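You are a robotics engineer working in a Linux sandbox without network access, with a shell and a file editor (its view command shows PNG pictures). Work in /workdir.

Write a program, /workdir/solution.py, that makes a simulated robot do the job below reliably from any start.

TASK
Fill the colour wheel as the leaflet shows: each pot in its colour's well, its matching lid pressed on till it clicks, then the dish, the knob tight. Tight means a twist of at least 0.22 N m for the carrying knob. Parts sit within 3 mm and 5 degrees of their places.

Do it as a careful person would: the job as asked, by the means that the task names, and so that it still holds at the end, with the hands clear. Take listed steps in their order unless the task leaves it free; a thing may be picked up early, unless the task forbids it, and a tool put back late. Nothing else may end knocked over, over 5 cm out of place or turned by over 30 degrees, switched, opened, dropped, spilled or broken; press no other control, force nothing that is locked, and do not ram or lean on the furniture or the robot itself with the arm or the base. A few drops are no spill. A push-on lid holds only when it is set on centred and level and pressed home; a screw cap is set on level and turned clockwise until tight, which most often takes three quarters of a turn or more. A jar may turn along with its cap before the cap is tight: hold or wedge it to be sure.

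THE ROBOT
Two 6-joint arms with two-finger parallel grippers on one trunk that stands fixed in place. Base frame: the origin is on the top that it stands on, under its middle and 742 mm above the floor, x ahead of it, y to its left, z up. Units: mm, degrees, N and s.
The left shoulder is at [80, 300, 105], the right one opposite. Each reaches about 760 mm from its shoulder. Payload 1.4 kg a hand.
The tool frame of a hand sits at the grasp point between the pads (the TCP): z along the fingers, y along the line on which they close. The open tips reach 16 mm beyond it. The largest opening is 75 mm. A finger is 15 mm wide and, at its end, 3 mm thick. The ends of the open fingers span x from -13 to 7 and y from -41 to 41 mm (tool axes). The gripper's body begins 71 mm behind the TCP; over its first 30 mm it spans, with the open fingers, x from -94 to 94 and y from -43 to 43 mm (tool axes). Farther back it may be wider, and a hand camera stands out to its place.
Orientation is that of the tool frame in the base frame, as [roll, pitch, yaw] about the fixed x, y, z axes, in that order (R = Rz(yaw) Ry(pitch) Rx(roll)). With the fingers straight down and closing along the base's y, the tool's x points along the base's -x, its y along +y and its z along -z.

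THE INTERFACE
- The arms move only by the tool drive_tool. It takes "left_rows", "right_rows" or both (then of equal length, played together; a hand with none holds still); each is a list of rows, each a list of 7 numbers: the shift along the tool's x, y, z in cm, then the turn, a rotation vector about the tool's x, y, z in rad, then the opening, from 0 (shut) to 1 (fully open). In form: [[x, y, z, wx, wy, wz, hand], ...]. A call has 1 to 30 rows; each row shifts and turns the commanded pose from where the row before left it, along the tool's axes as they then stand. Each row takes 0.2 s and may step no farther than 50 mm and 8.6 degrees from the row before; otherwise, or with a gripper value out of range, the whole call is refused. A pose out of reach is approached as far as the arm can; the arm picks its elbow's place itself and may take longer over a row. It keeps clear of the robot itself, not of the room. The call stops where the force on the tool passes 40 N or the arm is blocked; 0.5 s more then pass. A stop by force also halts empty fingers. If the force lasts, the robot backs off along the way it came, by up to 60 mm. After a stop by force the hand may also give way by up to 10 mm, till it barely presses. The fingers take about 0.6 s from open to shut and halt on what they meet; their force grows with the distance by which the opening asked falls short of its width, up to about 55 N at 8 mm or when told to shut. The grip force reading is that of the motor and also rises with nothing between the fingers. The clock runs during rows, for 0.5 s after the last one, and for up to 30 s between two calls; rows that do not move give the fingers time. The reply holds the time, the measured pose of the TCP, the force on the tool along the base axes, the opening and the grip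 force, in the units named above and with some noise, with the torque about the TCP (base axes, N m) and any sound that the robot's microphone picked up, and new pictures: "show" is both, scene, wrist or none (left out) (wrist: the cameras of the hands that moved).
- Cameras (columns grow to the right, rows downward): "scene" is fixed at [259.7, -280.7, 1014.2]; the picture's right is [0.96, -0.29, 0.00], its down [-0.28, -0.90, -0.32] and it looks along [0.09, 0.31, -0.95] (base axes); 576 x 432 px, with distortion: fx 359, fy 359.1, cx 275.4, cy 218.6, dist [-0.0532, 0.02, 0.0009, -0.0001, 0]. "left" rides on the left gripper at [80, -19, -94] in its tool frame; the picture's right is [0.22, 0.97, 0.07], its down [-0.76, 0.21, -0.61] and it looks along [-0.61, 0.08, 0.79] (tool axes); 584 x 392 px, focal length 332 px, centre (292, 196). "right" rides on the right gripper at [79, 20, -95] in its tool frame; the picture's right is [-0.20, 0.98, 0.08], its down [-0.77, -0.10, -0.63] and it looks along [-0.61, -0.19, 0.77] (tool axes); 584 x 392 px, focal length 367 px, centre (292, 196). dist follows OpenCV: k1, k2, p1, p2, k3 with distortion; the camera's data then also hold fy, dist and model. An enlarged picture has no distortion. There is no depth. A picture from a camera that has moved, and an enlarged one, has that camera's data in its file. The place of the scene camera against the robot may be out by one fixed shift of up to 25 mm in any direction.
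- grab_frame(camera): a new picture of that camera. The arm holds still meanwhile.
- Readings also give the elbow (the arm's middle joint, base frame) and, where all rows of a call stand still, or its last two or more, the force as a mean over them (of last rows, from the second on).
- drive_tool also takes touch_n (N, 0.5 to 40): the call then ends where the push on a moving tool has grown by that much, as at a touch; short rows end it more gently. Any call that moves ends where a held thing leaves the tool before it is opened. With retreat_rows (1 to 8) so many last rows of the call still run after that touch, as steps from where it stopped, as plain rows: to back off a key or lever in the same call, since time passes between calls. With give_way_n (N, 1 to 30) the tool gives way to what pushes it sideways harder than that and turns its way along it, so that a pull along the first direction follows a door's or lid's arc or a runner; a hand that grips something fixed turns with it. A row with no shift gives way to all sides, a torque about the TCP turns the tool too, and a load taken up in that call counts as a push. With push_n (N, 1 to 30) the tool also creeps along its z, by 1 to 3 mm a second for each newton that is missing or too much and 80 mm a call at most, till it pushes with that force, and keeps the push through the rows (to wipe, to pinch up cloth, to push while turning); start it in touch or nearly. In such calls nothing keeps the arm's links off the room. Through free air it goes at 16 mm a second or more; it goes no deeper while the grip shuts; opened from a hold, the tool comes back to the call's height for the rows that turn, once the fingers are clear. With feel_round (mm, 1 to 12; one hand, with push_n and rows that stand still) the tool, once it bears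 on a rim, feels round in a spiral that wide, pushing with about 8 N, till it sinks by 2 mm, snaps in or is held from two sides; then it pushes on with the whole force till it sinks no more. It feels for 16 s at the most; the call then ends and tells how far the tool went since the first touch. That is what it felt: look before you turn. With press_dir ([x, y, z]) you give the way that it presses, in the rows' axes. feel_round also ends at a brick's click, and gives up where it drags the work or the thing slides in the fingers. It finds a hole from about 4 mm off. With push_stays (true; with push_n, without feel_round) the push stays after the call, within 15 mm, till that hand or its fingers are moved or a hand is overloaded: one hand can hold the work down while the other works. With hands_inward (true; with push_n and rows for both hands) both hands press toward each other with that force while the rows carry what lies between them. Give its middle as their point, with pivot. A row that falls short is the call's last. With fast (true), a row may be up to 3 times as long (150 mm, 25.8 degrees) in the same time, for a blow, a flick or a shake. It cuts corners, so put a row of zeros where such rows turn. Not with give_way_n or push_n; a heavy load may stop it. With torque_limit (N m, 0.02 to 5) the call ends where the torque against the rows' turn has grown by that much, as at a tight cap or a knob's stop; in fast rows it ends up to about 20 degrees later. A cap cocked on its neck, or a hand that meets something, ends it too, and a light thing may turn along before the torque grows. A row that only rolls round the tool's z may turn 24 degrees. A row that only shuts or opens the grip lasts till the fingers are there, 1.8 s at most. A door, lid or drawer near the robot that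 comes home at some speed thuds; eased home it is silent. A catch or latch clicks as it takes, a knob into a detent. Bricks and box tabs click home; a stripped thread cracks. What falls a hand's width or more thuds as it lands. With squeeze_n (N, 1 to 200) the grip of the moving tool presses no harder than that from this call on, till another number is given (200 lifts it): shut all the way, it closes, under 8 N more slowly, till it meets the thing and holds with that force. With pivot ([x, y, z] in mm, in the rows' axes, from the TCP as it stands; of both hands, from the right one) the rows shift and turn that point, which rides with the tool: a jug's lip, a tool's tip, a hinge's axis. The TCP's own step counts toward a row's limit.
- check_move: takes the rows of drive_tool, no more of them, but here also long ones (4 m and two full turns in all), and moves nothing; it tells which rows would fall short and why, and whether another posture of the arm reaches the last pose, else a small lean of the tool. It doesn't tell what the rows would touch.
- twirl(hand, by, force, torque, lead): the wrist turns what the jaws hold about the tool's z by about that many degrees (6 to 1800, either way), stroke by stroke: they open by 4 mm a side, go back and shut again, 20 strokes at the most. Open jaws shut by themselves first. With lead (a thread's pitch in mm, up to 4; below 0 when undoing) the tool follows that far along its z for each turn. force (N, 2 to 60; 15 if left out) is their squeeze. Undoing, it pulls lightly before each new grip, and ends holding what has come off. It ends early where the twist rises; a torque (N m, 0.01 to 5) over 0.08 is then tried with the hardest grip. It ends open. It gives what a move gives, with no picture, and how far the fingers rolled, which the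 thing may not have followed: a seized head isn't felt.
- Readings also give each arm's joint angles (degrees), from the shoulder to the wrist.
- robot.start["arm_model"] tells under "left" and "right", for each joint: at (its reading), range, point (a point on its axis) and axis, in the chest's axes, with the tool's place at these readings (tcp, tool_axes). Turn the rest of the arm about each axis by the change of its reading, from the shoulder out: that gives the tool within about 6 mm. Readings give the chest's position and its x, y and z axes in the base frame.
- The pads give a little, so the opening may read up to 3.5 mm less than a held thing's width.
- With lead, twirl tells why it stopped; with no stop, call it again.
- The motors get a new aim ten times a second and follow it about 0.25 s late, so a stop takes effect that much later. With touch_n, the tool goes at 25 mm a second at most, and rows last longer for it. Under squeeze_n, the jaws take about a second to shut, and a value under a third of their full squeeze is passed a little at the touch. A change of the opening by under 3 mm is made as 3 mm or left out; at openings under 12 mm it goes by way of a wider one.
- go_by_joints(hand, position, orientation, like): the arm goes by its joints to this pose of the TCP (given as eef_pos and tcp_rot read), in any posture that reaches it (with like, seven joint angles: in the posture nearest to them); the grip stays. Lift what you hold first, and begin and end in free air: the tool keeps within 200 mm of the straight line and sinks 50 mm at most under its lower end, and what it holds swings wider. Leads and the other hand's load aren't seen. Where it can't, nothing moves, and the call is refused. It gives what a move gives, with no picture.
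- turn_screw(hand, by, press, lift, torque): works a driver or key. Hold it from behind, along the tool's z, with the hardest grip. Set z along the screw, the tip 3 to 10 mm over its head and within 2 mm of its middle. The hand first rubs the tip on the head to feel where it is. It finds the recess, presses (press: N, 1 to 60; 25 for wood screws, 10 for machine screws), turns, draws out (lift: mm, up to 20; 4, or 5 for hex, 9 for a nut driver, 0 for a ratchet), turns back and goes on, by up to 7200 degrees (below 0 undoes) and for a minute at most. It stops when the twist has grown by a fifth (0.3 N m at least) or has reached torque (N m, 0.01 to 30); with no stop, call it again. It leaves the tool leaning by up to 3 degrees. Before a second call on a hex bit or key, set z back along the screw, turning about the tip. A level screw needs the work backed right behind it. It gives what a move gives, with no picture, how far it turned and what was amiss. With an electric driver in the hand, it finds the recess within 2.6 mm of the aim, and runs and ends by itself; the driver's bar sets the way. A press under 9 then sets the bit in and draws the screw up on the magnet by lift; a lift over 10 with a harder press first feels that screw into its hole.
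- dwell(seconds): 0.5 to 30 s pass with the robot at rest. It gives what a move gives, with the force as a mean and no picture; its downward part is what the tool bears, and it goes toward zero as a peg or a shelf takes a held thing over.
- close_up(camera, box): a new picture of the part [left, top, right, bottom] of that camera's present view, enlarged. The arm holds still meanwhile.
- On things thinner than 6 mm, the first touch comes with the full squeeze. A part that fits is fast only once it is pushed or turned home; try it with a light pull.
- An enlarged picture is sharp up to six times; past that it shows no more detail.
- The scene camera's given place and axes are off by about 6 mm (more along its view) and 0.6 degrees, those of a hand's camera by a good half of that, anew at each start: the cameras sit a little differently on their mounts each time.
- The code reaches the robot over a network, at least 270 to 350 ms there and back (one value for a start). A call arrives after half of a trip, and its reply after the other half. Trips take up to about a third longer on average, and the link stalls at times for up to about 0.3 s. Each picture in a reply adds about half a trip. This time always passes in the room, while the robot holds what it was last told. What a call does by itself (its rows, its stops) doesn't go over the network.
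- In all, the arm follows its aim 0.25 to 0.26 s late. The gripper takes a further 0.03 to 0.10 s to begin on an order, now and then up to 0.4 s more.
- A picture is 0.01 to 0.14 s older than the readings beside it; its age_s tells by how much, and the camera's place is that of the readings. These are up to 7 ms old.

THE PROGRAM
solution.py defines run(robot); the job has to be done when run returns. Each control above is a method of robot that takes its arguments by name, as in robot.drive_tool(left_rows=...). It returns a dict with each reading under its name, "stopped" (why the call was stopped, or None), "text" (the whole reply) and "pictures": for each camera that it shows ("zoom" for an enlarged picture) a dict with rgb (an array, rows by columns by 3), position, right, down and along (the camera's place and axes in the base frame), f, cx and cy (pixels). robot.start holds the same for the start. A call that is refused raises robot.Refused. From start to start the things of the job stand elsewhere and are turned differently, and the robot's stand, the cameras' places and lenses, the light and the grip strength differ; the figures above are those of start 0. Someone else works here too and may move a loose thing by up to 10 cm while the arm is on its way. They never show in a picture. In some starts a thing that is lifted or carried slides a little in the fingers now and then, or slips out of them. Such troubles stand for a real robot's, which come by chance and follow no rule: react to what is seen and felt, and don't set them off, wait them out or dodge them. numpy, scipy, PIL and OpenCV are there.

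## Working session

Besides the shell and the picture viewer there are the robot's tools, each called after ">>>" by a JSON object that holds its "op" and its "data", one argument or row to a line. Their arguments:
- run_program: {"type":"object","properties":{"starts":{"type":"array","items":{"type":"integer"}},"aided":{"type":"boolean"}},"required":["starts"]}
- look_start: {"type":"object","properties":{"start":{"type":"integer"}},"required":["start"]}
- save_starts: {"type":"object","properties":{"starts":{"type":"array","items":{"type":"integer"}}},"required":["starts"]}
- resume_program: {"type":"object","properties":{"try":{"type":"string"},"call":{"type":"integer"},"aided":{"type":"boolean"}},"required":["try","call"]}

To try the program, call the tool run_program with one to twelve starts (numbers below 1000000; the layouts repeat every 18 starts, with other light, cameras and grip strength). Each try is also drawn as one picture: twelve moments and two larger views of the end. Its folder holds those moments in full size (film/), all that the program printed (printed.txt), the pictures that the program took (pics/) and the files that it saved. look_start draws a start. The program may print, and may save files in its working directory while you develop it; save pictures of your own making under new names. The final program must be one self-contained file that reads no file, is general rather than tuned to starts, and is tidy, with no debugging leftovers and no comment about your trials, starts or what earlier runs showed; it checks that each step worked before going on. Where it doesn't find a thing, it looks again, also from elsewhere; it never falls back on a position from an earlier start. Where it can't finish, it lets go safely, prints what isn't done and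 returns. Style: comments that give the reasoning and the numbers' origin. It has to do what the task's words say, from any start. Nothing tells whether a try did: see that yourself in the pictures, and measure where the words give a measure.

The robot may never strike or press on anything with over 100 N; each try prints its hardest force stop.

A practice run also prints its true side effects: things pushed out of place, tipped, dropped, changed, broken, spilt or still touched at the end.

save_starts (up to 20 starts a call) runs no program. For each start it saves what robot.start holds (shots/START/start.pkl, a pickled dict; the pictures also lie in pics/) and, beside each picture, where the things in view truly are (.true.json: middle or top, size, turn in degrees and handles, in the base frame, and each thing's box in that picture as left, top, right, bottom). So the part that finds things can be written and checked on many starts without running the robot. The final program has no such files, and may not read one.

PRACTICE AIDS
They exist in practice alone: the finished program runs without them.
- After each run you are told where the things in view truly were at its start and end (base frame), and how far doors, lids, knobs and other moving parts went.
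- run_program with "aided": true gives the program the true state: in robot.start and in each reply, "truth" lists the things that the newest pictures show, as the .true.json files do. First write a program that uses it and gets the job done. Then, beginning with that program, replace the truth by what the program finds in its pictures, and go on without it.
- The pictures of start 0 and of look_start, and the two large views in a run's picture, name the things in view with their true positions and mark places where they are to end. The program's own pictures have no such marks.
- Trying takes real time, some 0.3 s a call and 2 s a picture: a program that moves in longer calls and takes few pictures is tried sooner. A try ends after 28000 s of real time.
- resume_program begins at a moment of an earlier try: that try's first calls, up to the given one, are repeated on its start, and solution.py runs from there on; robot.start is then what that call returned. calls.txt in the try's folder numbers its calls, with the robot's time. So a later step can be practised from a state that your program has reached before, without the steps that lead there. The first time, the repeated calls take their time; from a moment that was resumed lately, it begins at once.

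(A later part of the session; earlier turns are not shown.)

```bash
cd /workdir && cat src/c_things.py src/d_arm.py
```

```text
# ---------------------------------------------------------------------------
# The things. Their sizes were measured in close-up pictures; a kit is larger or smaller
# as a whole by a few percent. Each pose lies in the middle of the thing's underside.
# ---------------------------------------------------------------------------

# In the leaflet's order, which runs clockwise round the wheel.
COLOURS = ("red", "orange", "yellow", "green", "teal", "blue", "purple", "pink")
TINTS = hue_tint([352, 22, 47, 115, 172, 228, 275, 328])
BROWN = hue_tint(16)


def plan_grid(xs, ys, height):
    return np.stack(np.meshgrid(xs, ys, [height], indexing="ij"), -1)[:, :, 0].astype(float)


class Thing:
    SOLIDS = []  # (radius, foot, top) of the cylinders that it is made of; the first is gripped
    GRIP = 0.0  # how far above its underside the fingertips end
    ENTRY = 0.0  # how far above its place it first meets what it goes onto
    REST = 0.0  # how far above its place it rests until it is pressed or turned home

    def __init__(self, name, tint=WHITE, base=None, seat=(0, 0, 0)):
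        self.name, self.tint = name, tint
        self.base, self.seat = base, np.array(seat, float)  # what it goes onto, and where on that
        self.scale = 1.0
        self.pose = None  # None while it is lost or held
        self.last_seen = np.zeros(3)
        self.home = False

    def outline(self, eye):
        outline = np.concatenate(self.sketch(eye / self.scale))
        outline["at"] *= self.scale
        return outline

    @property
    def solids(self):
        return np.array(self.SOLIDS) * self.scale

    @property
    def width(self):
        return 2 * self.solids[0, 0]

    @property
    def radius(self):
        return self.solids[:, 0].max()

    @property
    def height(self):
        return self.solids[:, 2].max()

    @property
    def place(self):
        """The pose that it is to end in."""
        return self.base.pose @ shift(self.seat * self.scale)

    def lose(self):
        if self.pose is not None:
            self.last_seen = self.pose[:3, 3]
        self.pose, self.home = None, False

    def middle(self, pose=None):
        return apply(self.pose if pose is None else pose, self.height / 2 * Z)

    def bodies(self, pose=None):
        rims = [np.r_[radius * AROUND + low * Z, radius * AROUND + high * Z] for radius, low, high in self.solids]
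        return [apply(self.pose if pose is None else pose, rim) for rim in rims]

    def skin(self, eye):
        """Points on its coloured side that face the camera."""
        radius, low, high = self.solids[0]
        facing = spoke(heading(eye) + np.arange(-50, 51, 10))
        return np.concatenate([radius * facing + height * Z for height in np.linspace(low, high, 7)[2:5]])

    def likeness(self, view):
        """How much each pixel looks like it. Neighbouring colours lie 24 degrees of hue apart."""
        hues = view.hues()
        return norm(hues) * np.clip((20 - angle(hues, self.tint)) / 10, 0, 1)


class Pot(Thing):
    SOLIDS = [(19.9, 0, 31), (17.7, 31, 37)]
    GRIP, ENTRY = 16.0, 11.0

    def sketch(self, eye):
        parts = [cylinder_end(eye, 20, 1.4, -1, self.tint), flanks(eye, 20, 1.5, 28, self.tint),
                 ring(19.8, 29, -Z, self.tint, AROUND @ eye > 25), cylinder_end(eye, 17.3, 37, 1, WHITE, EITHER_WAY)]
        if eye[2] > 45:
            # The paint lies 6 below the mouth, whose near rim hides a part of it.
            paint = 16.3 * AROUND + 30.7 * Z
            at_mouth = paint + (eye - paint) * 6.3 / (eye[2] - 30.7)
            parts += [ring(16.3, 30.7, -AROUND, self.tint, norm(at_mouth[:, :2]) < 15.5),
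                      ring(16, 36.9, -AROUND, self.tint - WHITE / 2, AROUND @ eye > 16)]
        return parts


class Lid(Thing):
    SOLIDS = [(21.3, 0, 12.6)]
    GRIP, ENTRY, REST = 2.5, 6.8, 2.0

    def sketch(self, eye):
        return [cylinder_end(eye, 21.5, -0.1, -1, self.tint), flanks(eye, 21.3, 0, 11.8, self.tint),
                cylinder_end(eye, 20.8, 12.3, 1, self.tint)]

    def skin(self, eye):
        return np.concatenate([radius * AROUND[::3] + self.height * Z for radius in (6, 13)])


class Dish(Thing):
    SOLIDS = [(15.3, 0, 23.4), (75, 0, 15.8)]
    GRIP, ENTRY = 13.0, 32.6  # it is held by its hub, above the ribs

    def sketch(self, eye):
        parts = [cylinder_end(eye, 74, 4, -1, WHITE)]
        if eye[2] > 30:
            parts += [ring(75, 15.8, -AROUND, WHITE), ring(71.5, 15.8, AROUND, WHITE), ring(4.35, 23.4, AROUND, WHITE)[::2]]
        return parts

    def likeness(self, view):
        """White is pale and, in any light, much brighter than the mat."""
        light = view.rgb.min(-1)
        return view.clear * np.clip((light - 100) / 50, 0, 1) * (norm(chroma(view.rgb)) < 0.15 * light)


class Knob(Thing):
    SOLIDS = [(17.8, 6, 27.4), (12, 0, 6)]
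    GRIP, ENTRY, REST = 9.0, 9.2, 6.9

    def sketch(self, eye):
        parts = [cylinder_end(eye, 17.3, 6.2, -1, self.tint), flanks(eye, 17.5, 6, 26, self.tint),
                 cylinder_end(eye, 16.6, 27.6, 1, self.tint)]
        if eye[2] > 40:
            # Its top catches more light than its side.
            parts.append(ring(16.1, 27.6, -AROUND, WHITE, AROUND @ eye > 25))
        return parts

    def likeness(self, view):
        """Brown is a dark, dull orange."""
        rgb = cv2.GaussianBlur(view.rgb, (0, 0), 1.2)
        strength = norm(chroma(rgb)) / (rgb.max(-1) + 15)
        dull = np.clip((strength - 0.12) / 0.08, 0, 1) * np.clip((160 - rgb.max(-1)) / 40, 0, 1)
        return view.clear * dull * np.clip((22 - angle(chroma(rgb), BROWN)) / 10, 0, 1)


class Wheel(Thing):
    FACE, WELL_FLOOR, COLLAR, STUD = 26.7, 15.7, 67.7, 100.3
    WELLS = 81.5 * spoke(-45 * np.arange(8))
    SOLIDS = [(111, 0, FACE), (17, FACE, COLLAR), (5, COLLAR, STUD)]

    def sketch(self, eye):
        parts = []
        for k, tint in enumerate(TINTS):
            well = ring(21.3, self.FACE, AROUND, tint)[::2]
            well["at"] += self.WELLS[k]
            border, rim = spoke(22.5 - 45 * k), spoke(np.arange(-18, 19, 3) - 45 * k)
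            line = np.arange(32, 105, 5)[:, None] * border + self.FACE * Z
            parts += [well, edges(line, border, np.cross(Z, border), unit(tint + TINTS[k - 1]), 2.0),
                      edges(108.4 * rim + self.FACE * Z, np.cross(Z, rim), -rim, tint)]
        return parts

    def spot(self, view, around, extent, turns):
        """Matches the sectors' hues in a plan of the picture; gives the best pose near around."""
        wide, near = np.arange(-extent - 108, extent + 109, 4), np.arange(-108, 109, 4)
        hues = sample(view.hues(), view.pixels(apply(around, plan_grid(wide, wide, self.FACE))))
        face = plan_grid(near, near, 0)
        matches = []
        for yaw in turns:
            sector = np.round((yaw - heading(face)) / 45).astype(int) % 8
            in_well = norm(face - apply(turn(Z, yaw), self.WELLS)[sector]) < 21
            painted = (norm(face) > 25) & (norm(face) < 107) & ~in_well
            pattern = painted[..., None] * (TINTS[sector] - TINTS.mean(0))
            likeness = cv2.matchTemplate(hues, pattern.astype(np.float32), cv2.TM_CCORR)
            i, j = np.unravel_index(likeness.argmax(), likeness.shape)
            matches.append((likeness.max(), 4 * i - extent, 4 * j - extent, yaw))
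        _, x, y, yaw = max(matches)
        return around @ shift([x, y, 0]) @ turn(Z, yaw)


# ---------------------------------------------------------------------------
# An arm. Its readings are degrees and millimetres out, so it carries its own corrections,
# which Scene.calibrate finds from pictures of the wheel.
# ---------------------------------------------------------------------------

WIDEST = 75.0
# Friction holds each joint this many degrees behind its command.
STICTION = np.array([0.07, 0.18, 0.15, 0.5, 0.5, 0.55])
# Measured by pressing on the table: 450 N m / rad at the big joints, 11 at the wrist; here in N mm / degree^2.
STIFFNESS = np.array([137, 137, 137, 3.5, 3.5, 3.5])
# Raised over its own foot, out of the other arm's way.
PARKED = np.array([0.0, -10, 50, 80, 0, 0])
# A finger is a wedge with its front edge at x = 7. Traced in the hand cameras' pictures,
# from the tip up: (z, x of the back edge, thickness).
FINGER = np.array([(16, -4.3, 2.7), (11, -9.7, 3.4), (0, -17.9, 4.9), (-12, -26.9, 7), (-24, -45, 12), (-35, -62, 16.7), (-48, -92, 26)])
PADDING = 0.65  # the pads stand this far proud of the fingers
# The point of the pads that goes on a thing's axis: 4.5 short of the tip, mid-wedge.
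PAD = np.array([0, 0, 11.5])


def finger_corners(width):
    """The corners of both fingers and of the rail that carries them, in the tool frame."""
    corners = np.array([(x, width / 2 + PADDING + y, z) for z, back, thick in FINGER for x in (back, 7) for y in (0, thick)])
    rail = np.array([(x, y, z) for x in (-92, 9) for y in (-66, 66) for z in (-80, -50)])
    return corners, corners * [1, -1, 1], rail


def open_fingers(eye):
    """The open fingers' silhouette: down the back edge, over the tip and up the outer edge."""
    knots = np.array([(back, 0, z) for z, back, _ in FINGER[3::-1]] + [(6, 0, 16), (6, 2.7, 16)]
                     + [(7, thick, z) for z, _, thick in FINGER[2:6]]) + (WIDEST / 2 + PADDING) * Y
    inwards = [Y] * 4 + [-Z] + [-Y] * 4
    return np.concatenate([edges(np.linspace(a, b, 6)[1:-1] * mirror, unit(b - a) * mirror, inward * mirror, -WHITE)
                           for a, b, inward in zip(knots, knots[1:], inwards) for mirror in (1, 1 - 2 * Y)])


def hand_balls(width, camera):
    """Balls (x, y, z, radius) that fill the hand. Those far from the tips have 4 mm to spare."""
    balls = [(x, side * (width / 2 + PADDING + thick / 2), z - 1.5, thick / 2)
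             for (z, back, thick), count in zip(FINGER, (2, 3, 4, 4, 4, 4, 5))
             for x in np.linspace(back + thick / 2, 7 - thick / 2, count) for side in (-1, 1)]
    balls += [(x, y, -69, 21) for x in (-80, -55, -30, -5) for y in (-31, 0, 31)]
    balls += [(-44, 0, -110, 38), (-44, 0, -166, 52), (-78, 0, -94, 24)]
    housing = apply(camera, -12 * Z)
    balls += [(*housing, 24), (45, housing[1], -113, 16), (15, housing[1], -116, 16)]
    return np.array(balls)


def camera_pose(picture):
    pose = shift(picture["position"])
    pose[:3, :3] = Rotation.from_matrix(np.c_[picture["right"], picture["down"], picture["along"]]).as_matrix()
    return pose


def paced(path):
    """Rows along a path of postures, slow at both ends and well within 50 mm and 8.6 degrees each."""
    poses = forward(path)
    steps = inv(poses[:-1]) @ poses[1:]
    turns = np.degrees(Rotation.from_matrix(steps[:, :3, :3]).magnitude())
    sizes = np.max([norm(steps[:, :3, 3]) / 24, turns / 4.5, abs(np.diff(path, axis=0)).max(1) / 5], 0)
    gone = np.r_[0, np.cumsum(sizes + 1e-6)]
    wanted = gone[-1] * np.sin(np.linspace(0, np.pi / 2, int(gone[-1]) + 3)[1:]) ** 2
    return np.stack([np.interp(wanted, gone, joint) for joint in path.T], -1)


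class Arm:
    def __init__(self, robot, side):
        self.robot, self.side = robot, side
        self.mount = shift([*robot.start["arm_model"][side]["point"][0][:2], 0])
        self.foot = self.mount
        self.offsets = np.zeros(6)
        self.lag = np.zeros(6)
        self.balance = np.ones(3)
        self.opening = WIDEST
        self.station = PARKED  # where it stays while the other arm moves
        self.load = self.hold = None  # the held thing and its pose in the tool frame
        self.read(robot.start)
        self.camera = self.bracket = inv(self.tool) @ camera_pose(robot.start["pictures"][side])

    def read(self, reply):
        pose = shift(reply[self.side + "_eef_pos"])
        pose[:3, :3] = Rotation.from_euler("xyz", reply[self.side + "_tcp_rot"], degrees=True).as_matrix()
        self.q = backward(inv(self.mount) @ pose)
        self.width = reply[self.side + "_width"]
        self.pictures = dict(reply["pictures"])
        self.force = np.array(reply.get(self.side + "_mean force", reply[self.side + "_ft_force"]))
        return reply

    def pose(self, q):
        return self.foot @ forward(q + self.offsets)

    def posture(self, pose):
        return backward(inv(self.foot) @ pose) - self.offsets

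    @property
    def tool(self):
        return self.pose(self.q)

    @property
    def held(self):
        return self.tool @ self.hold

    def balls(self, q, width, laden):
        """Centres and radii of balls that fill the hand, the forearm and, if laden, the load."""
        _, elbow, wrist, _, tool = (self.foot @ link for link in links(q + self.offsets))
        hand = hand_balls(width, self.camera)
        if laden and self.load:
            hand = np.r_[hand, np.pad(np.concatenate(self.load.bodies(self.hold))[::3], ((0, 0), (0, 1)))]
        forearm = [elbow[..., None, :3, 3] * (1 - k) + wrist[..., None, :3, 3] * k for k in (0, 0.35, 0.7, 1)]
        return np.concatenate([apply(tool, hand[:, :3]), *forearm], -2), np.r_[hand[:, 3], [45] * 4]

    def stump(self):
        """Its foot plate and first joints, as cylinders (pose, radius, low, high)."""
        plate = [(self.foot @ shift(y * Y), 45, 0, 22) for y in (-70, -25, 25, 70)]
        return plate + [(self.foot, 52, 0, 140)]

    def limbs(self, q):
        """The rest of the arm in this posture, as cylinders."""
        shoulder, elbow, wrist, _, tool = (self.foot @ link for link in links(q + self.offsets))
        forearm = standing(elbow[:3, 3], wrist[:3, 3] - elbow[:3, 3])
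        return [(shoulder, 42, 0, 305), (forearm, 45, 0, 295), (tool, 105, -230, -45), (tool, 60, -45, 16)]

    def view(self, picture, past_fingers=True):
        view = View(picture, self.tool @ self.camera, self.balance)
        if past_fingers:
            view = view.behind([apply(self.tool, corners) for corners in finger_corners(self.width)], 5)
        view.arm, view.q = self, self.q
        return view

    def picture(self):
        """The picture that came with the last move, or else a new one."""
        if self.side not in self.pictures:
            self.play([self.q], show="wrist")
        return self.pictures.pop(self.side)

    def look(self):
        return self.view(self.picture())

    def find_fingers(self, views):
        """Corrects the camera's seat by the open fingers, which alone are dark in all these views."""
        view = copy.copy(views[0])
        brightest = np.max([view.rgb for view in views], (0, 3))
        view.rgb = np.dstack([np.minimum(brightest, 130)] * 3)
        view.pose, view.clear = self.bracket, np.ones_like(view.clear)
        seat, met, seen = fit(open_fingers, [view], np.eye(4), [8] * 3 + [0.3] * 3, 12)
        note("fingers", self.side, seat[:3, 3], met, seen)
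        if met > 0.7 * seen:
            self.camera = self.bracket = inv(seat) @ self.bracket

    def send(self, aims, **options):
        """Takes the commanded posture from the first of these through the others, one a row."""
        poses = forward(aims)
        rows = [np.r_[step[:3, 3] / 10, np.radians(turn_vector(step)), self.opening / WIDEST].tolist()
                for step in inv(poses[:-1]) @ poses[1:]]
        for first in range(0, len(rows), 30):
            reply = self.read(self.robot.drive_tool(**{self.side + "_rows": rows[first:first + 30]}, **options))
            tell(reply)
            if self.load and self.width < self.load.width - 10:
                lost, self.load = self.load, None
                lost.last_seen = self.tool[:3, 3]
                raise Trouble(f"the {lost.name} slipped out")
            if reply["stopped"]:
                break
        return reply

    def play(self, postures, **options):
        """Drives through these postures. Gives the last reply."""
        aims, before = [self.q + self.lag], self.q
        for q in postures:
            # Leading each joint by its friction makes a long move end within about 2 mm.
            self.lag = np.clip(self.lag + 0.1 * (q - before), -STICTION, STICTION)
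            aims.append(q + self.lag)
            before = q
        return self.send(aims, **options)

    def line(self, *poses, pace=8.0, rest=0, **options):
        """Goes straight through these poses, by pace mm a row, and rests for some rows."""
        path = []
        for start, end in zip((self.tool, *poses), poses):
            step = gap(start, end)
            count = int(max(norm(step[:3]) / pace, norm(step[3:]) / 4)) + 1
            path += [nudge(start, step * (k + 1) / count) for k in range(count)]
        postures = self.posture(np.array(path + path[-1:] * rest))
        if leeway(postures).min() < min(-2.5, leeway(self.q) - 0.5):
            raise Trouble("a pose is out of reach")
        return self.play(postures, **options)

    def shift_by(self, *steps, pace=2.0, **options):
        """Fine steps of the TCP or the load, by the three big joints alone, since the wrist sticks most."""
        tip = self.hold if self.load else np.eye(4)
        postures, aim = [self.q], (self.tool @ tip)[:3, 3]
        for step in steps:
            count = int(norm(step) / pace) + 1
            for _ in range(count):
                aim = aim + step / count
                here, *beside = (self.pose(postures[-1] + 0.1 * np.eye(4, 6, -1)) @ tip)[:, :3, 3]
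                slopes = 10 * (beside - here)
                turns = np.linalg.solve(slopes @ slopes.T + 0.05 * np.eye(3), slopes @ (aim - here))
                postures.append(postures[-1] + np.r_[turns, 0, 0, 0])
        return self.play(postures[1:] + postures[-1:], **options)

    def settle(self, point, within):
        for _ in range(4):
            if norm(point - self.tool[:3, 3]) > within:
                self.shift_by(0.85 * (point - self.tool[:3, 3]))

    def fingers(self, opening, **options):
        self.opening = min(opening, WIDEST)
        return self.play([self.q] * 2, **options)

    def bear_down(self, force):
        """Presses down harder and harder until something snaps, then eases off. Tells whether it did.

        Left alone, the soft wrist would send up to half of the push sideways, so each joint
        is led by as much as it gives under a push that is plumb.
        """
        start = aim = self.q + self.lag
        rest, snapped = self.force, False
        for share in (0.3, 0.55, 0.75, 0.9, 1, 1, 1):
            slopes = 10 * (apply(self.pose(self.q + 0.1 * np.eye(6)), [PAD])[:, 0] - apply(self.tool, PAD))
            step = slopes @ np.clip(self.force - rest - share * force * Z, -10, 10) / STIFFNESS
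            reply = self.send(aim + np.minimum(np.arange(6) / 3, 1)[:, None] * step)
            aim = aim + step
            note("   bear", self.force - rest, aim - self.q, gap(self.pose(start), self.tool))
            snapped = "snap" in reply["text"]
            if reply["stopped"]:
                return snapped  # after a stop the robot has eased off by itself
            if snapped:
                break
        self.send(np.linspace(aim, start, 8))
        note("   eased", self.force - rest, gap(self.pose(start), self.tool))
        return snapped

    def press(self, force, rows, then=(), **options):
        """Creeps straight down (up, for a force below 0) until it pushes that hard; then goes on through some poses.

        In free air that takes a row for each 3 mm.
        """
        way = (-np.sign(force) * self.tool[2, :3]).tolist()
        return self.play([self.q] * rows + [self.posture(pose) for pose in then], push_n=abs(force), press_dir=way, **options)
```

```bash
cd /workdir && cat src/e_scene.py
```

```text
# ---------------------------------------------------------------------------
# The scene. Its origin is where the wheel first stands, on top of the mat.
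# ---------------------------------------------------------------------------

TABLE = -11.3  # the mat's thickness
SURE = 0.45  # a true outline meets edges along 0.6 to 0.9 of its length, a false one along up to 0.4


def box_distance(beyond):
    """Signed distance to a box, from how far a point lies beyond each pair of its sides."""
    return norm(np.maximum(beyond, 0)) + np.minimum(beyond.max(-1), 0)


def cylinder_distance(points, radius, low, high):
    heights = points[..., 2]
    return box_distance(np.stack([np.hypot(points[..., 0], points[..., 1]) - radius, np.maximum(low - heights, heights - high)], -1))


def convincing(met, seen):
    """The share of an outline that met edges, marked down where little of it was in sight."""
    return met / (seen + 12)


class Scene:
    def __init__(self, arms):
        self.arms = arms
        self.wheel = wheel = Wheel("wheel")
        self.pots = [Pot(f"{colour} pot", tint, wheel, well + Wheel.WELL_FLOOR * Z)
                     for colour, tint, well in zip(COLOURS, TINTS, Wheel.WELLS)]
        self.lids = [Lid(f"{colour} lid", pot.tint, pot, 30.2 * Z) for colour, pot in zip(COLOURS, self.pots)]
        self.dish = Dish("dish", WHITE, wheel, Wheel.COLLAR * Z)
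        self.knob = Knob("knob", BROWN - 0.45 * WHITE, self.dish, 23.4 * Z)
        self.parts = [*self.pots, *self.lids, self.dish, self.knob]
        self.sightings = []
        self.chance = np.random.default_rng(0)
        self.mat = np.eye(4)
        self.mat_half = np.array([180.0, 370])
        self.wall = 380.0
        # The robot's base frame. Until the wheel is seen, the origin is the middle of the arms' reach.
        self.stand = shift(-450 * X)
        for arm in arms:
            arm.foot = self.stand @ arm.mount

    def standing_about(self, but=()):
        return [thing for thing in (self.wheel, *self.parts) if thing.pose is not None and thing not in but]

    def unblocked(self, view, thing, pose):
        """The view with whatever stands between the camera and this thing masked out."""
        if thing is self.wheel:
            return view.behind(thing.bodies(pose)[1:] + [body for other in self.standing_about([thing]) for body in other.bodies()])
        distance = norm(thing.middle(pose) - view.eye)
        bodies = [body for other in self.standing_about([thing]) for body in other.bodies()
                  if norm(body.mean(0) - view.eye) < distance]
        disc, *post = self.wheel.bodies()
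        if norm((pose - self.wheel.pose)[:2, 3]) < self.wheel.radius:
            bodies = [body for body in bodies if not np.array_equal(body, disc)]
        return view.behind(bodies, 2)

    def other(self, arm):
        return self.arms[arm is self.arms[0]]

    def measure(self, thing, view, pose, spread, reach):
        """A thing's pose as this view has it, fitted from a guess, and how convincing it is."""
        view = self.unblocked(view, thing, pose)
        pose, met, seen = fit(thing.outline, [view], pose, spread, reach)
        return pose, convincing(met, seen) - self.off_colour(thing, view, pose)

    def off_colour(self, thing, view, pose):
        """A mark-down for a pot or lid whose colour comes nearer to that of another."""
        colours = view.colours(apply(pose, thing.skin(apply(inv(pose), view.eye))))
        if thing in (self.dish, self.knob) or not len(colours):
            return 0
        apart = angle(chroma(np.median(colours, 0)), np.array([thing.tint] + [pot.tint for pot in self.pots]))
        return max(apart[0] - apart.min(), apart[0] - 20) / 50

    def in_sight(self, thing, view, pose):
        """What shows of the outline of the wheel or of a thing on it."""
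        outline = thing.outline(apply(inv(pose), view.eye))
        points = apply(pose, outline["at"])
        proud = apply(inv(self.wheel.pose), points)[:, 2] > Wheel.FACE * thing.scale - 0.5
        return outline[proud & self.unblocked(view, thing, pose).sees(points)]

    def measure_together(self, things, view, spread, reach):
        """The pose of the first of these things, by all of them as one body, and how convincing it is."""
        pose = things[0].pose
        outline = np.concatenate([carried(inv(pose) @ thing.pose, self.in_sight(thing, view, thing.pose)) for thing in things])
        pose, met, seen = fit(lambda eye: outline, [view], pose, spread, reach)
        return pose, convincing(met, seen)

    def move_wheel(self, pose):
        """What is on the wheel goes with it."""
        change = pose @ inv(self.wheel.pose)
        for thing in [self.wheel] + [part for part in self.parts if part.home]:
            thing.pose = change @ thing.pose

    # --- Calibration ---

    def sight_wheel(self, view, extent, turns=(0,)):
        """The wheel's pose as this view has it, sought within extent of the known one, or None."""
        pose = self.wheel.spot(view, self.wheel.pose, extent, turns)
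        pose, met, seen = fit(self.wheel.outline, [self.unblocked(view, self.wheel, pose)], pose, [20] * 3 + [5] * 3, 10)
        return pose if met > 100 and convincing(met, seen) > 0.6 else None

    def add_sighting(self, view, pose):
        outline = self.wheel.outline(view.eye)[::2]
        at, pixels, normal, found = self.unblocked(view, self.wheel, pose).find(outline, pose, 0.8)
        good = found & (norm(pixels - view.pixels(apply(pose, at))) < 1)
        self.sightings.append((view, at[good] / self.wheel.scale, pixels[good], normal[good]))

    def calibrate(self):
        """Fits the joints' offsets, the feet, the cameras' seats and the kit's size to the sightings."""
        arm_doubt = np.r_[0.1, [2.5] * 5, [6] * 3, [1.5] * 3, [0.4] * 3, [0.35] * 3]
        doubt = np.r_[0.03, [40] * 3, 1, 1, 8, arm_doubt, arm_doubt]

        def misses(guess):
            values = guess * doubt
            for thing in (self.wheel, *self.parts):
                thing.scale = 1 + values[0]
            for arm, (offsets, foot, camera) in zip(self.arms, values[7:].reshape(2, 3, 6)):
                arm.offsets, arm.camera = offsets, nudge(np.eye(4), camera) @ arm.bracket
                arm.foot = nudge(nudge(self.stand, values[1:7]) @ arm.mount, foot)
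                views = [sighting[0] for sighting in self.sightings if sighting[0].arm is arm]
                for view, tool in zip(views, arm.pose(np.array([view.q for view in views] + [arm.q]))):
                    view.pose = tool @ arm.camera
            # A picture's edges share the joints' play, so each counts as if it were 8 px out.
            return np.concatenate([guess] + [((view.pixels(at * self.wheel.scale) - pixels) * normal).sum(1) / 8
                                             for view, at, pixels, normal in self.sightings])

        left = misses(least_squares(misses, 0 * doubt, ftol=1e-4).x)
        return 8 * left[len(doubt):].std()

    def learn_colours(self, views):
        """Takes each camera's colour cast from the wheel's white middle, and the hues from its sectors."""
        def colour(views, points):
            points = (points + Wheel.FACE * Z) * self.wheel.scale
            views = [self.unblocked(view, self.wheel, self.wheel.pose) for view in views]
            return np.median(np.concatenate([view.colours(points) for view in views]), 0)

        for arm in self.arms:
            own = [view for view in views if view.arm is arm]
            white = colour(own, 21 * AROUND)
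            arm.balance = white.mean() / white
            for view in own:
                view.rgb *= arm.balance
        for pot, lid, well in zip(self.pots, self.lids, Wheel.WELLS):
            pot.tint = lid.tint = unit(chroma(colour(views, 0.6 * well + 6 * AROUND)))

    # --- The mat and the wall ---

    def measure_room(self, views):
        """Finds the mat's sides, where dark turns to light, and the foot of the wall on the left."""
        views = [view.behind(self.wheel.bodies()) for view in views]

        def steps(yaw, ranges, half_length, height):
            """The median step in log brightness across each line that lies square to this heading."""
            points = apply(turn(Z, yaw), plan_grid(ranges, np.arange(-half_length, half_length, 6), height))
            rises = []
            for view in views:
                pixels = view.pixels(points)
                good = (sample(view.clear, pixels) > 0.9) & (angle(view.eye - points, Z) < 62)
                rise = gaussian_filter1d(np.log(sample(view.rgb, pixels)[..., 0] + 10), 3, axis=0, order=1, mode="nearest")
                rises.append(np.ma.array(rise, mask=~minimum_filter1d(good, 11, axis=0)))
            rises = np.ma.concatenate(rises, 1)
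            return np.ma.median(rises, 1).filled(0) * (rises.count(1) > 12)

        for k, (ranges, half_length) in enumerate([(np.arange(150.0, 215), 330), (np.arange(330.0, 440), 160)]):
            strength = sum(np.sqrt(steps(90 * k + yaw, ranges, half_length, 0).clip(0)) for yaw in (0, 180))
            note("mat", ranges[strength.argmax()], strength.max())
            if strength.max() < 0.1:
                return False
            self.mat_half[k] = ranges[strength.argmax()]
        # A wall that doesn't show is taken to begin right behind the mat.
        ranges = self.mat_half[1] + np.arange(24, 120)
        strength = abs(steps(90, ranges, 200, TABLE))
        peaks = (strength == maximum_filter1d(strength, 7)) & (strength > 0.35 * strength.max())
        self.wall = ranges[peaks.argmax()]
        note("wall", self.wall, ranges[peaks], (100 * strength[peaks]).round(1))
        return True

    def off_mat(self, points):
        return box_distance(abs(apply(inv(self.mat), points)[..., :2]) - self.mat_half)

    def clearance(self, centres, radii, but=(), more=()):
        """The least gap between these balls and the room, the things and more cylinders."""
        on_mat = apply(inv(self.mat), centres)
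        x, y, z = np.moveaxis(on_mat, -1, 0)
        # Fingertips have to come within 3 mm of the floor, so it is counted 6 farther off.
        floor = 6 + np.minimum(z - TABLE, box_distance(abs(on_mat + 50 * Z) - [*self.mat_half, 50]))
        # The leaflet stands behind the mat and leans back by over 25 degrees.
        leaflet = 0.9 * (self.mat_half[0] + 15 - x) + 0.42 * z
        gaps = np.min([floor, leaflet, self.wall - y], 0)
        cylinders = [(thing.pose, *solid) for thing in self.standing_about(but) for solid in thing.solids]
        cylinders += [(self.stand, 60, 0, 1000), *more] + [part for arm in self.arms for part in arm.stump()]
        for pose, radius, low, high in cylinders:
            near = norm(centres - pose[:3, 3]) < radii + np.hypot(radius, max(high, -low)) + 50
            gaps[near] = np.minimum(gaps[near], cylinder_distance(apply(inv(pose), centres[near]), radius, low, high))
        return (gaps - radii).min(-1)

    def room(self, arm, q, width=None, but=()):
        """The clearance of an arm in these postures while the other is at its station.

        With a width it is that of the bare hand so far open, else of the hand as it is.
        """
        other = self.other(arm)
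        return self.clearance(*arm.balls(q, width or max(arm.width, arm.opening), width is None), but, other.limbs(other.station))

    # --- Finding loose things ---

    def rests(self, thing, spot):
        """The ways that a thing can rest about this spot, as (pose, spread, handicap)."""
        beyond = self.off_mat(spot)
        outward = unit(np.array([self.off_mat(spot + way) - beyond for way in np.eye(3)]))
        floors = [0.0] * int(beyond < 15) + [TABLE] * int(beyond > thing.radius - 15)
        if norm(spot[:2] - self.wheel.pose[:2, 3]) < self.wheel.radius:
            floors = [Wheel.FACE * thing.scale]

        def posed(height, axis):
            return standing(np.r_[spot[:2], height], axis) @ shift(-thing.height / 2 * Z)

        ways = [(posed(floor + thing.height / 2, Z), [15, 15, 1.5, 0.5, 0.5, 1], 0) for floor in floors]
        if -12 < beyond < thing.radius + 20:
            # Over the mat's edge it leans by 17 to 29 degrees, with its rim on the table.
            ways.append((posed(TABLE + 0.37 * thing.radius + 0.46 * thing.height, Z + 0.4 * outward), [15, 15, 2, 5, 5, 1], 0.02))
        if isinstance(thing, (Pot, Knob)):
            ways += [(posed(floor + thing.radius, axis), [15, 15, 2, 4, 4, 30], 0.06) for floor in floors for axis in AROUND[::6]]
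        return ways

    def readings(self, thing, views, spot):
        """Fits of each way to rest at this spot, as (merit, pose)."""
        about = shift(spot * [1, 1, 0])
        views = [self.unblocked(view, thing, about) for view in views if view.sees(spot + thing.radius * AROUND).mean() > 0.5]
        views.sort(key=lambda view: norm(view.eye - spot) / (0.01 + view.sees(spot + thing.radius * AROUND).mean()))
        for view in views[:2]:
            for pose, spread, handicap in self.rests(thing, spot):
                pose, met, seen = fit(thing.outline, [view], pose, spread, 12)
                yield convincing(met, seen) - handicap - self.off_colour(thing, view, pose), pose

    def spots(self, thing, views):
        """The likeliest places of a thing, from a plan of where the pictures show its colour."""
        far, side = self.mat_half + 30
        grid = apply(self.mat, plan_grid(np.arange(-far - 200, far, 4), np.arange(-side - 60, side + 60, 4), 14))
        total, count = 0, 0.3
        for view in views:
            view = view.behind(self.wheel.bodies())
            pixels = view.pixels(grid)
            steep = np.clip((65 - angle(view.eye - grid, Z)) / 25, 0, 1)
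            total = total + steep * sample(thing.likeness(view).astype(np.float32), pixels)
            count = count + steep * sample(view.clear, pixels)
        plan = total / count
        blobs = cv2.GaussianBlur(plan, (0, 0), thing.radius / 8) - cv2.GaussianBlur(plan, (0, 0), thing.radius / 3)
        peaks = (blobs == cv2.dilate(blobs, np.ones((11, 11)))) & (blobs > 0.08)
        return grid[peaks][np.argsort(-blobs[peaks])[:5]]

    def identify(self, things, views):
        """Gives those of these things that show in the views their poses, one thing to a site."""
        found = [(merit, pose, k) for k, thing in enumerate(things) for spot in self.spots(thing, views)
                 for merit, pose in self.readings(thing, views, spot) if merit > SURE]
        sites = [(thing.middle(), thing.radius) for thing in self.standing_about([self.wheel])]
        known, poses = len(sites), {}
        gains = np.zeros((len(things), known + len(found)))
        for merit, pose, k in sorted(found, key=lambda reading: -reading[0]):
            sites.append((things[k].middle(pose), things[k].radius))
            site = next(n for n, (middle, radius) in enumerate(sites) if norm(middle - sites[-1][0]) < 0.6 * (radius + things[k].radius))
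            if site < len(sites) - 1:
                sites.pop()
            if site >= known and not gains[k, site]:
                gains[k, site], poses[k, site] = merit - SURE, pose
        for k, site in zip(*linear_sum_assignment(gains, maximize=True)):
            things[k].pose = poses.get((k, site))
            things[k].merit = gains[k, site] + SURE

    def refresh(self, view):
        """Measures the loose things close to the camera anew; those that have gone are lost."""
        for thing in self.standing_about([self.wheel]):
            if thing.home or norm(thing.middle() - view.eye) > 250:
                continue
            if self.unblocked(view, thing, thing.pose).sees(thing.bodies()[0]).mean() > 0.75:
                pose, merit = self.measure(thing, view, thing.pose, [10, 10, 2, 3, 3, 10], 10)
                merit, pose = max([(merit, pose), *self.readings(thing, [view], thing.middle())], key=lambda reading: reading[0])
                note("   see", thing.name, merit, gap(thing.pose, pose)[:3], "at", pose[:3, 3], "tilt", angle(pose[:3, 2], Z))
                if merit > SURE:
                    thing.pose = pose
                else:
                    thing.lose()
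        self.identify([thing for thing in self.parts if thing.pose is None], [view])
```

```bash
cd /workdir && cat src/f_plan.py src/g_survey.py
```

```text
# ---------------------------------------------------------------------------
# Planning: how to get somewhere, how to hold a thing and where to look from.
# ---------------------------------------------------------------------------

HOVER = 40.0  # from this far above a grasp the fingertips clear a pot by about 20
HEADINGS = turn(Z, np.arange(0, 360, 10))
# Beyond these pitches the gripper's body or the camera comes down to the mat.
PITCHES = np.array([-34, -22, -10, 0, 10, 18, 26, 34, 42, 50, 56])


def shortfall(value, wanted, usual):
    """A cost that is 1 where a value falls short by the usual amount."""
    return (np.maximum(wanted - value, 0) / usual) ** 2


def raised(tool, rise):
    """Tool pose(s) drawn back upward, square to the line on which the fingers close."""
    closing = tool[..., :3, 1]
    return shift(rise * unit(Z - closing[..., 2:] * closing)) @ tool


def route(scene, arm, goal):
    """Postures to a goal: all joints turn evenly, and the shoulder lifts the hand over what is in the way.

    A load is carried no higher than need be, so that it has not far to fall.
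    """
    shares = np.r_[[0] * 20, np.linspace(0, 1, 41), [1] * 20]
    columns = np.round(40 * shares).astype(int)
    lifts = np.arange(21)
    ways = []
    for detour in (0, -12, 12, -30, 30):
        along = shares[20:-20, None, None]
        grid = arm.q + along * (goal - arm.q) + np.sin(np.pi * along) * detour * np.eye(6)[0] - 1.5 * lifts[:, None] * np.eye(6)[1]
        room = scene.room(arm, grid)
        centres, radii = arm.balls(grid, arm.width, True)
        # Below 50 mm it could meet a pot that someone has moved.
        costs = shortfall(room, 28, 4) + shortfall((centres[..., 2] - radii).min(-1), 55, 8) + 0.1 * lifts
        costs += shortfall(norm(links(grid)[3][..., :2, 3]), 110, 5)  # over its foot the swing is ill defined
        totals = [np.where(lifts == 0, 0, np.inf)]
        for column in columns:
            totals.append(minimum_filter1d(totals[-1], 3) + costs[column])
        chosen = [0]
        for total in totals[-2:0:-1]:
            chosen.insert(0, np.where(abs(lifts - chosen[0]) <= 1, total, np.inf).argmin())
        ways.append((room[columns, chosen].min() - min(room[0, 0], room[-1, 0], 15), grid[columns, chosen]))
        if ways[-1][0] > -2:
            break
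    spare, path = max(ways, key=lambda way: way[0])
    note("  route", arm.side, goal.round(), "spare", spare, len(ways)) if len(ways) > 1 else None
    if spare < -8:
        raise Trouble("there is no free way for the arm")
    return paced(path)


def travel(scene, arm, goal):
    """Takes the other arm to its station, then this one to a posture."""
    other = scene.other(arm)
    moves = [(other, other.station)] if abs(other.q - other.station).max() > 8 else []
    for mover, posture in moves + [(arm, goal)]:
        if mover.play(route(scene, mover, posture))["stopped"]:
            raise Trouble("the arm was stopped on its way")
        if abs(mover.q - posture).max() > 4:
            note("  off by", mover.q - posture)
            mover.play(paced(np.linspace(mover.q, posture)))


def grasps(thing, lean=0.0):
    """Tool poses against a thing, one for each pitch, with the fingertips at its GRIP height."""
    pitches = np.radians(PITCHES)
    heights = thing.GRIP * thing.scale + 4.5 * np.cos(pitches) + 6 * abs(np.sin(pitches))
    return shift(heights[:, None] * Z) @ turn(X, lean) @ turn(Y, -PITCHES) @ DOWN @ shift(-PAD)


def awkwardness(scene, arm, thing, tools, width, rises=(0, 12, 25, HOVER)):
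    """The cost of coming down to each of these tool poses; infinite where it can't be done."""
    q = arm.posture(np.array([raised(tools, rise) for rise in rises]))
    slack = leeway(q).min(0)
    room = np.zeros(slack.shape)
    if (slack > 0).any():
        room[slack > 0] = scene.room(arm, q[:, slack > 0], width, [thing]).min(0)
    _, _, elbow, _, side, roll = np.moveaxis(q.min(0), -1, 0)
    # With the elbow nearly stretched, the readings are up to 15 mm farther out than the calibration knows.
    cost = shortfall(room, 12, 3.5) + shortfall(slack, 8, 4) + shortfall(elbow, 63, 8) + (side / 40) ** 2 + (roll / 120) ** 2
    # The wheel's post shouldn't stand between the camera and the fingers.
    sight = apply(inv(scene.wheel.pose) @ tools, np.linspace(arm.camera[:3, 3], PAD, 8)[:5])
    cost += shortfall(cylinder_distance(sight, 0, 0, Wheel.COLLAR + 10).min(-1), 34, 14)
    return np.where(room > 1, cost, np.inf)


def best_headings(scene, arm, thing, pose, holds, width):
    """For each grasp, the cost and tool pose at the best heading round the thing's axis."""
    tools = pose @ HEADINGS @ holds[:, None]
    costs = awkwardness(scene, arm, thing, tools, width)
    # Among equals, stay with what the arm is already poised for.
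    costs += np.minimum(abs(arm.posture(raised(tools, HOVER)) - arm.q).max(-1) / 12, 1)
    return costs.min(1), tools[np.arange(len(holds)), costs.argmin(1)]


def resting_places(scene, thing, lying):
    """Free poses on the mat where a thing can be put down to be taken anew."""
    far, side = scene.mat_half - thing.radius - 25
    spots = apply(scene.mat, plan_grid(np.arange(-far, far, 20), np.arange(-side, side, 20), 0)).reshape(-1, 3)
    room = np.min([norm(spots - other.pose[:3, 3]) - other.radius for other in scene.standing_about([thing])], 0)
    poses = []
    while room.max() > thing.radius + 15 and len(poses) < 10:
        poses.append(shift(spots[room.argmax()]))
        room[norm(spots - spots[room.argmax()]) < 90] = 0
    on_side = shift(thing.radius * Z) @ HEADINGS[::3] @ turn(Y, 90) @ shift(-thing.height / 2 * Z)
    return poses + [pose @ way for pose in poses[:6] for way in on_side if lying]


def plan_carry(scene, thing, holder=None):
    """The next leg of a thing's way to its place: (arm, tool pose, pose of the thing there).

    The tool pose is that for taking it or, given the arm that holds it, for putting it down.
    Where no one grasp suits both ends, the way leads over the mat, where either arm takes it anew.
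    """
    wide, narrow = thing.width + 16, thing.width + 10
    # Pressed from a steep angle, a thing twists in the fingers.
    steepness = np.tile(((PITCHES - 12) / 20) ** 2, len(scene.arms))

    def options(pose, width, lean=0):
        rated = [best_headings(scene, arm, thing, pose, grasps(thing, lean), width) for arm in scene.arms]
        return tuple(np.concatenate(part) for part in zip(*rated))

    if not holder:
        # A thing that is taken askew rights itself between the pads, or else when it is put down.
        leans = np.array([0, -12, 12, -24, 24])
        costs, tools = map(np.array, zip(*(options(thing.pose, wide + abs(lean) / 4, lean) for lean in leans)))
        costs += (leans[:, None] / 6) ** 2
        taking, tools = costs.min(0) + steepness, tools[costs.argmin(0), np.arange(costs.shape[1])]
    lying = angle((holder.held if holder else thing.pose)[:3, 2], Z) > 45
    for stops in ([thing.place], [thing.place] + resting_places(scene, thing, lying)):
        there = np.array([options(stop, narrow)[0] for stop in stops])
        legs = (there[:, None] + there + steepness).min(-1) + 4
        onward = np.r_[0, legs[1:, 0]]
        onward = np.minimum(onward, (legs + onward).min(1))
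        if holder:
            costs, tools = zip(*(best_headings(scene, holder, thing, stop, inv(holder.hold)[None], narrow) for stop in stops))
            totals = np.array(costs) + onward[:, None]
        else:
            totals = taking + there + onward[:, None]
        if totals.min() < 16:
            break
    note("  plan", thing.name, "held" if holder else "", "cost", totals.min(), "direct", totals[0].min(), "stops", len(stops))
    if np.isinf(totals.min()):
        raise Trouble(f"the {thing.name} is out of the hands' reach")
    stop, choice = np.unravel_index(totals.argmin(), totals.shape)
    if holder:
        return holder, tools[stop][0], stops[stop]
    return scene.arms[choice // len(PITCHES)], tools[choice], stops[stop]


def lookouts(scene, arm, points):
    """Free postures over the mat, drawn at random, and how well each shows each point (0 to 1)."""
    postures = scene.chance.uniform([-85, -25, 60, 50, -25, -105], [85, 42, 125, 82, 25, 105], (4000, 6))
    heights = arm.pose(postures)[:, 2, 3]
    postures = postures[(heights > 125) & (heights < 270)]
    postures = postures[scene.room(arm, postures) > 40]
    cameras = arm.pose(postures) @ arm.camera
    blank = arm.view(arm.robot.start["pictures"][arm.side])
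    if arm.load:
        blank = blank.behind(arm.load.bodies(arm.held))
    shown = sample(cv2.erode(blank.clear, np.ones((41, 41))), blank.pixels(apply(blank.pose @ inv(cameras), points)))
    rays = cameras[:, None, :3, 3] - points
    return postures, shown * np.clip((62 - angle(rays, Z)) / 20, 0, 1) * np.clip((560 - norm(rays)) / 200, 0, 1)


# ---------------------------------------------------------------------------
# Looking round.
# ---------------------------------------------------------------------------


def first_sighting(scene, arm):
    """Swings the arm inward, its fingers 200 mm above the table, until the wheel shows."""
    inward = -np.sign(arm.mount[1, 3])
    for swing in (30, 50, 10, 70):
        arm.play(paced(np.linspace(arm.q, [inward * swing, 0, 80, 83, 0, 0])))
        view = arm.look()
        pose = scene.sight_wheel(view, 280, range(0, 360, 5))
        if pose is not None:
            if not scene.sightings:
                scene.stand = inv(shift(pose[:3, 3]) @ turn(Z, heading(pose[:3, 0]))) @ scene.stand
            scene.add_sighting(view, pose)
            scene.calibrate()
            return view
    raise Trouble("the wheel was not found")


def study_wheel(scene, arm):
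    """Views of the wheel from postures that differ as much as they can."""
    views = [first_sighting(scene, arm)]
    for _ in range(5):
        postures, shown = lookouts(scene, arm, Wheel.WELLS + Wheel.FACE * Z)
        novelty = np.min([norm((postures - view.q) * [1.5, 1.5, 1.5, 1, 1, 0.5]) for view in views], 0)
        travel(scene, arm, postures[np.argmax(novelty * (shown.mean(1) > 0.6 * shown.mean(1).max()))])
        views.append(arm.look())
        pose = scene.sight_wheel(views[-1], 80)
        if pose is not None:
            scene.add_sighting(views[-1], pose)
            scene.calibrate()
    return views


def sweep(scene, arm, points, most):
    """Yields views until all these points have shown well, most of them twice."""
    postures, shown = lookouts(scene, arm, points)
    wanting = np.ones(len(points))
    for _ in range(most):
        gains = shown @ wanting**2
        if gains.max() < 0.012 * len(points):
            return
        travel(scene, arm, postures[gains.argmax()])
        wanting *= 1 - 0.75 * shown[gains.argmax()]
        shown[norm(postures - postures[gains.argmax()]) < 25] = 0
        yield arm.look()


def own_half(scene, arm):
    """Points on an arm's half of the mat and on the table round it."""
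    far, side = scene.mat_half + 60
    points = plan_grid(np.arange(-far, far - 20, 25), np.sign(arm.mount[1, 3]) * np.arange(-25, side, 25), 10).reshape(-1, 3)
    points = apply(scene.mat, points)
    return points[norm(points - scene.wheel.pose[:3, 3]) > scene.wheel.radius]


def survey(scene):
    """Calibrates both arms, measures the mat and finds the parts."""
    for arm in scene.arms:
        arm.play(paced(np.linspace(arm.q, PARKED)))
    views = []
    for arm in scene.arms:
        own = study_wheel(scene, arm)
        for view in sweep(scene, arm, own_half(scene, arm), 7):
            own.append(view)
            pose = scene.sight_wheel(view, 20)
            if pose is not None:
                scene.add_sighting(view, pose)
        arm.find_fingers(own)
        travel(scene, arm, PARKED)
        views += own
    error = scene.calibrate()
    note("calibrated", error, "scale", 150 * scene.wheel.scale, len(views), len(scene.sightings))
    for view in views:
        view.pose = view.arm.pose(view.q) @ view.arm.camera
    scene.learn_colours(views)
    while not scene.measure_room(views):
        if len(views) > 45:
            raise Trouble("the mat's edges were not found")
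        views += [view for arm in scene.arms for view in sweep(scene, arm, own_half(scene, arm), 7)]
    scene.identify(scene.parts, views)
    snapshot("survey", scene, views)


def search(scene, thing):
    """Looks for a lost thing: first about where it was last seen, then everywhere."""
    around = plan_grid(np.arange(-100, 101, 25), np.arange(-100, 101, 25), 15).reshape(-1, 3) + thing.last_seen * [1, 1, 0]
    arms = sorted(scene.arms, key=lambda arm: abs(norm(arm.foot[:3, 3] - thing.last_seen) - 330))
    views = []
    for arm, points, most in [(arms[0], around, 3)] + [(arm, own_half(scene, arm), 7) for arm in arms]:
        arm.fingers(WIDEST)
        views += sweep(scene, arm, points, most)
        scene.identify([part for part in scene.parts if part.pose is None], views)
        snapshot("search", scene, views)
        if thing.pose is not None:
            return
    raise Trouble(f"the {thing.name} was not found")
```

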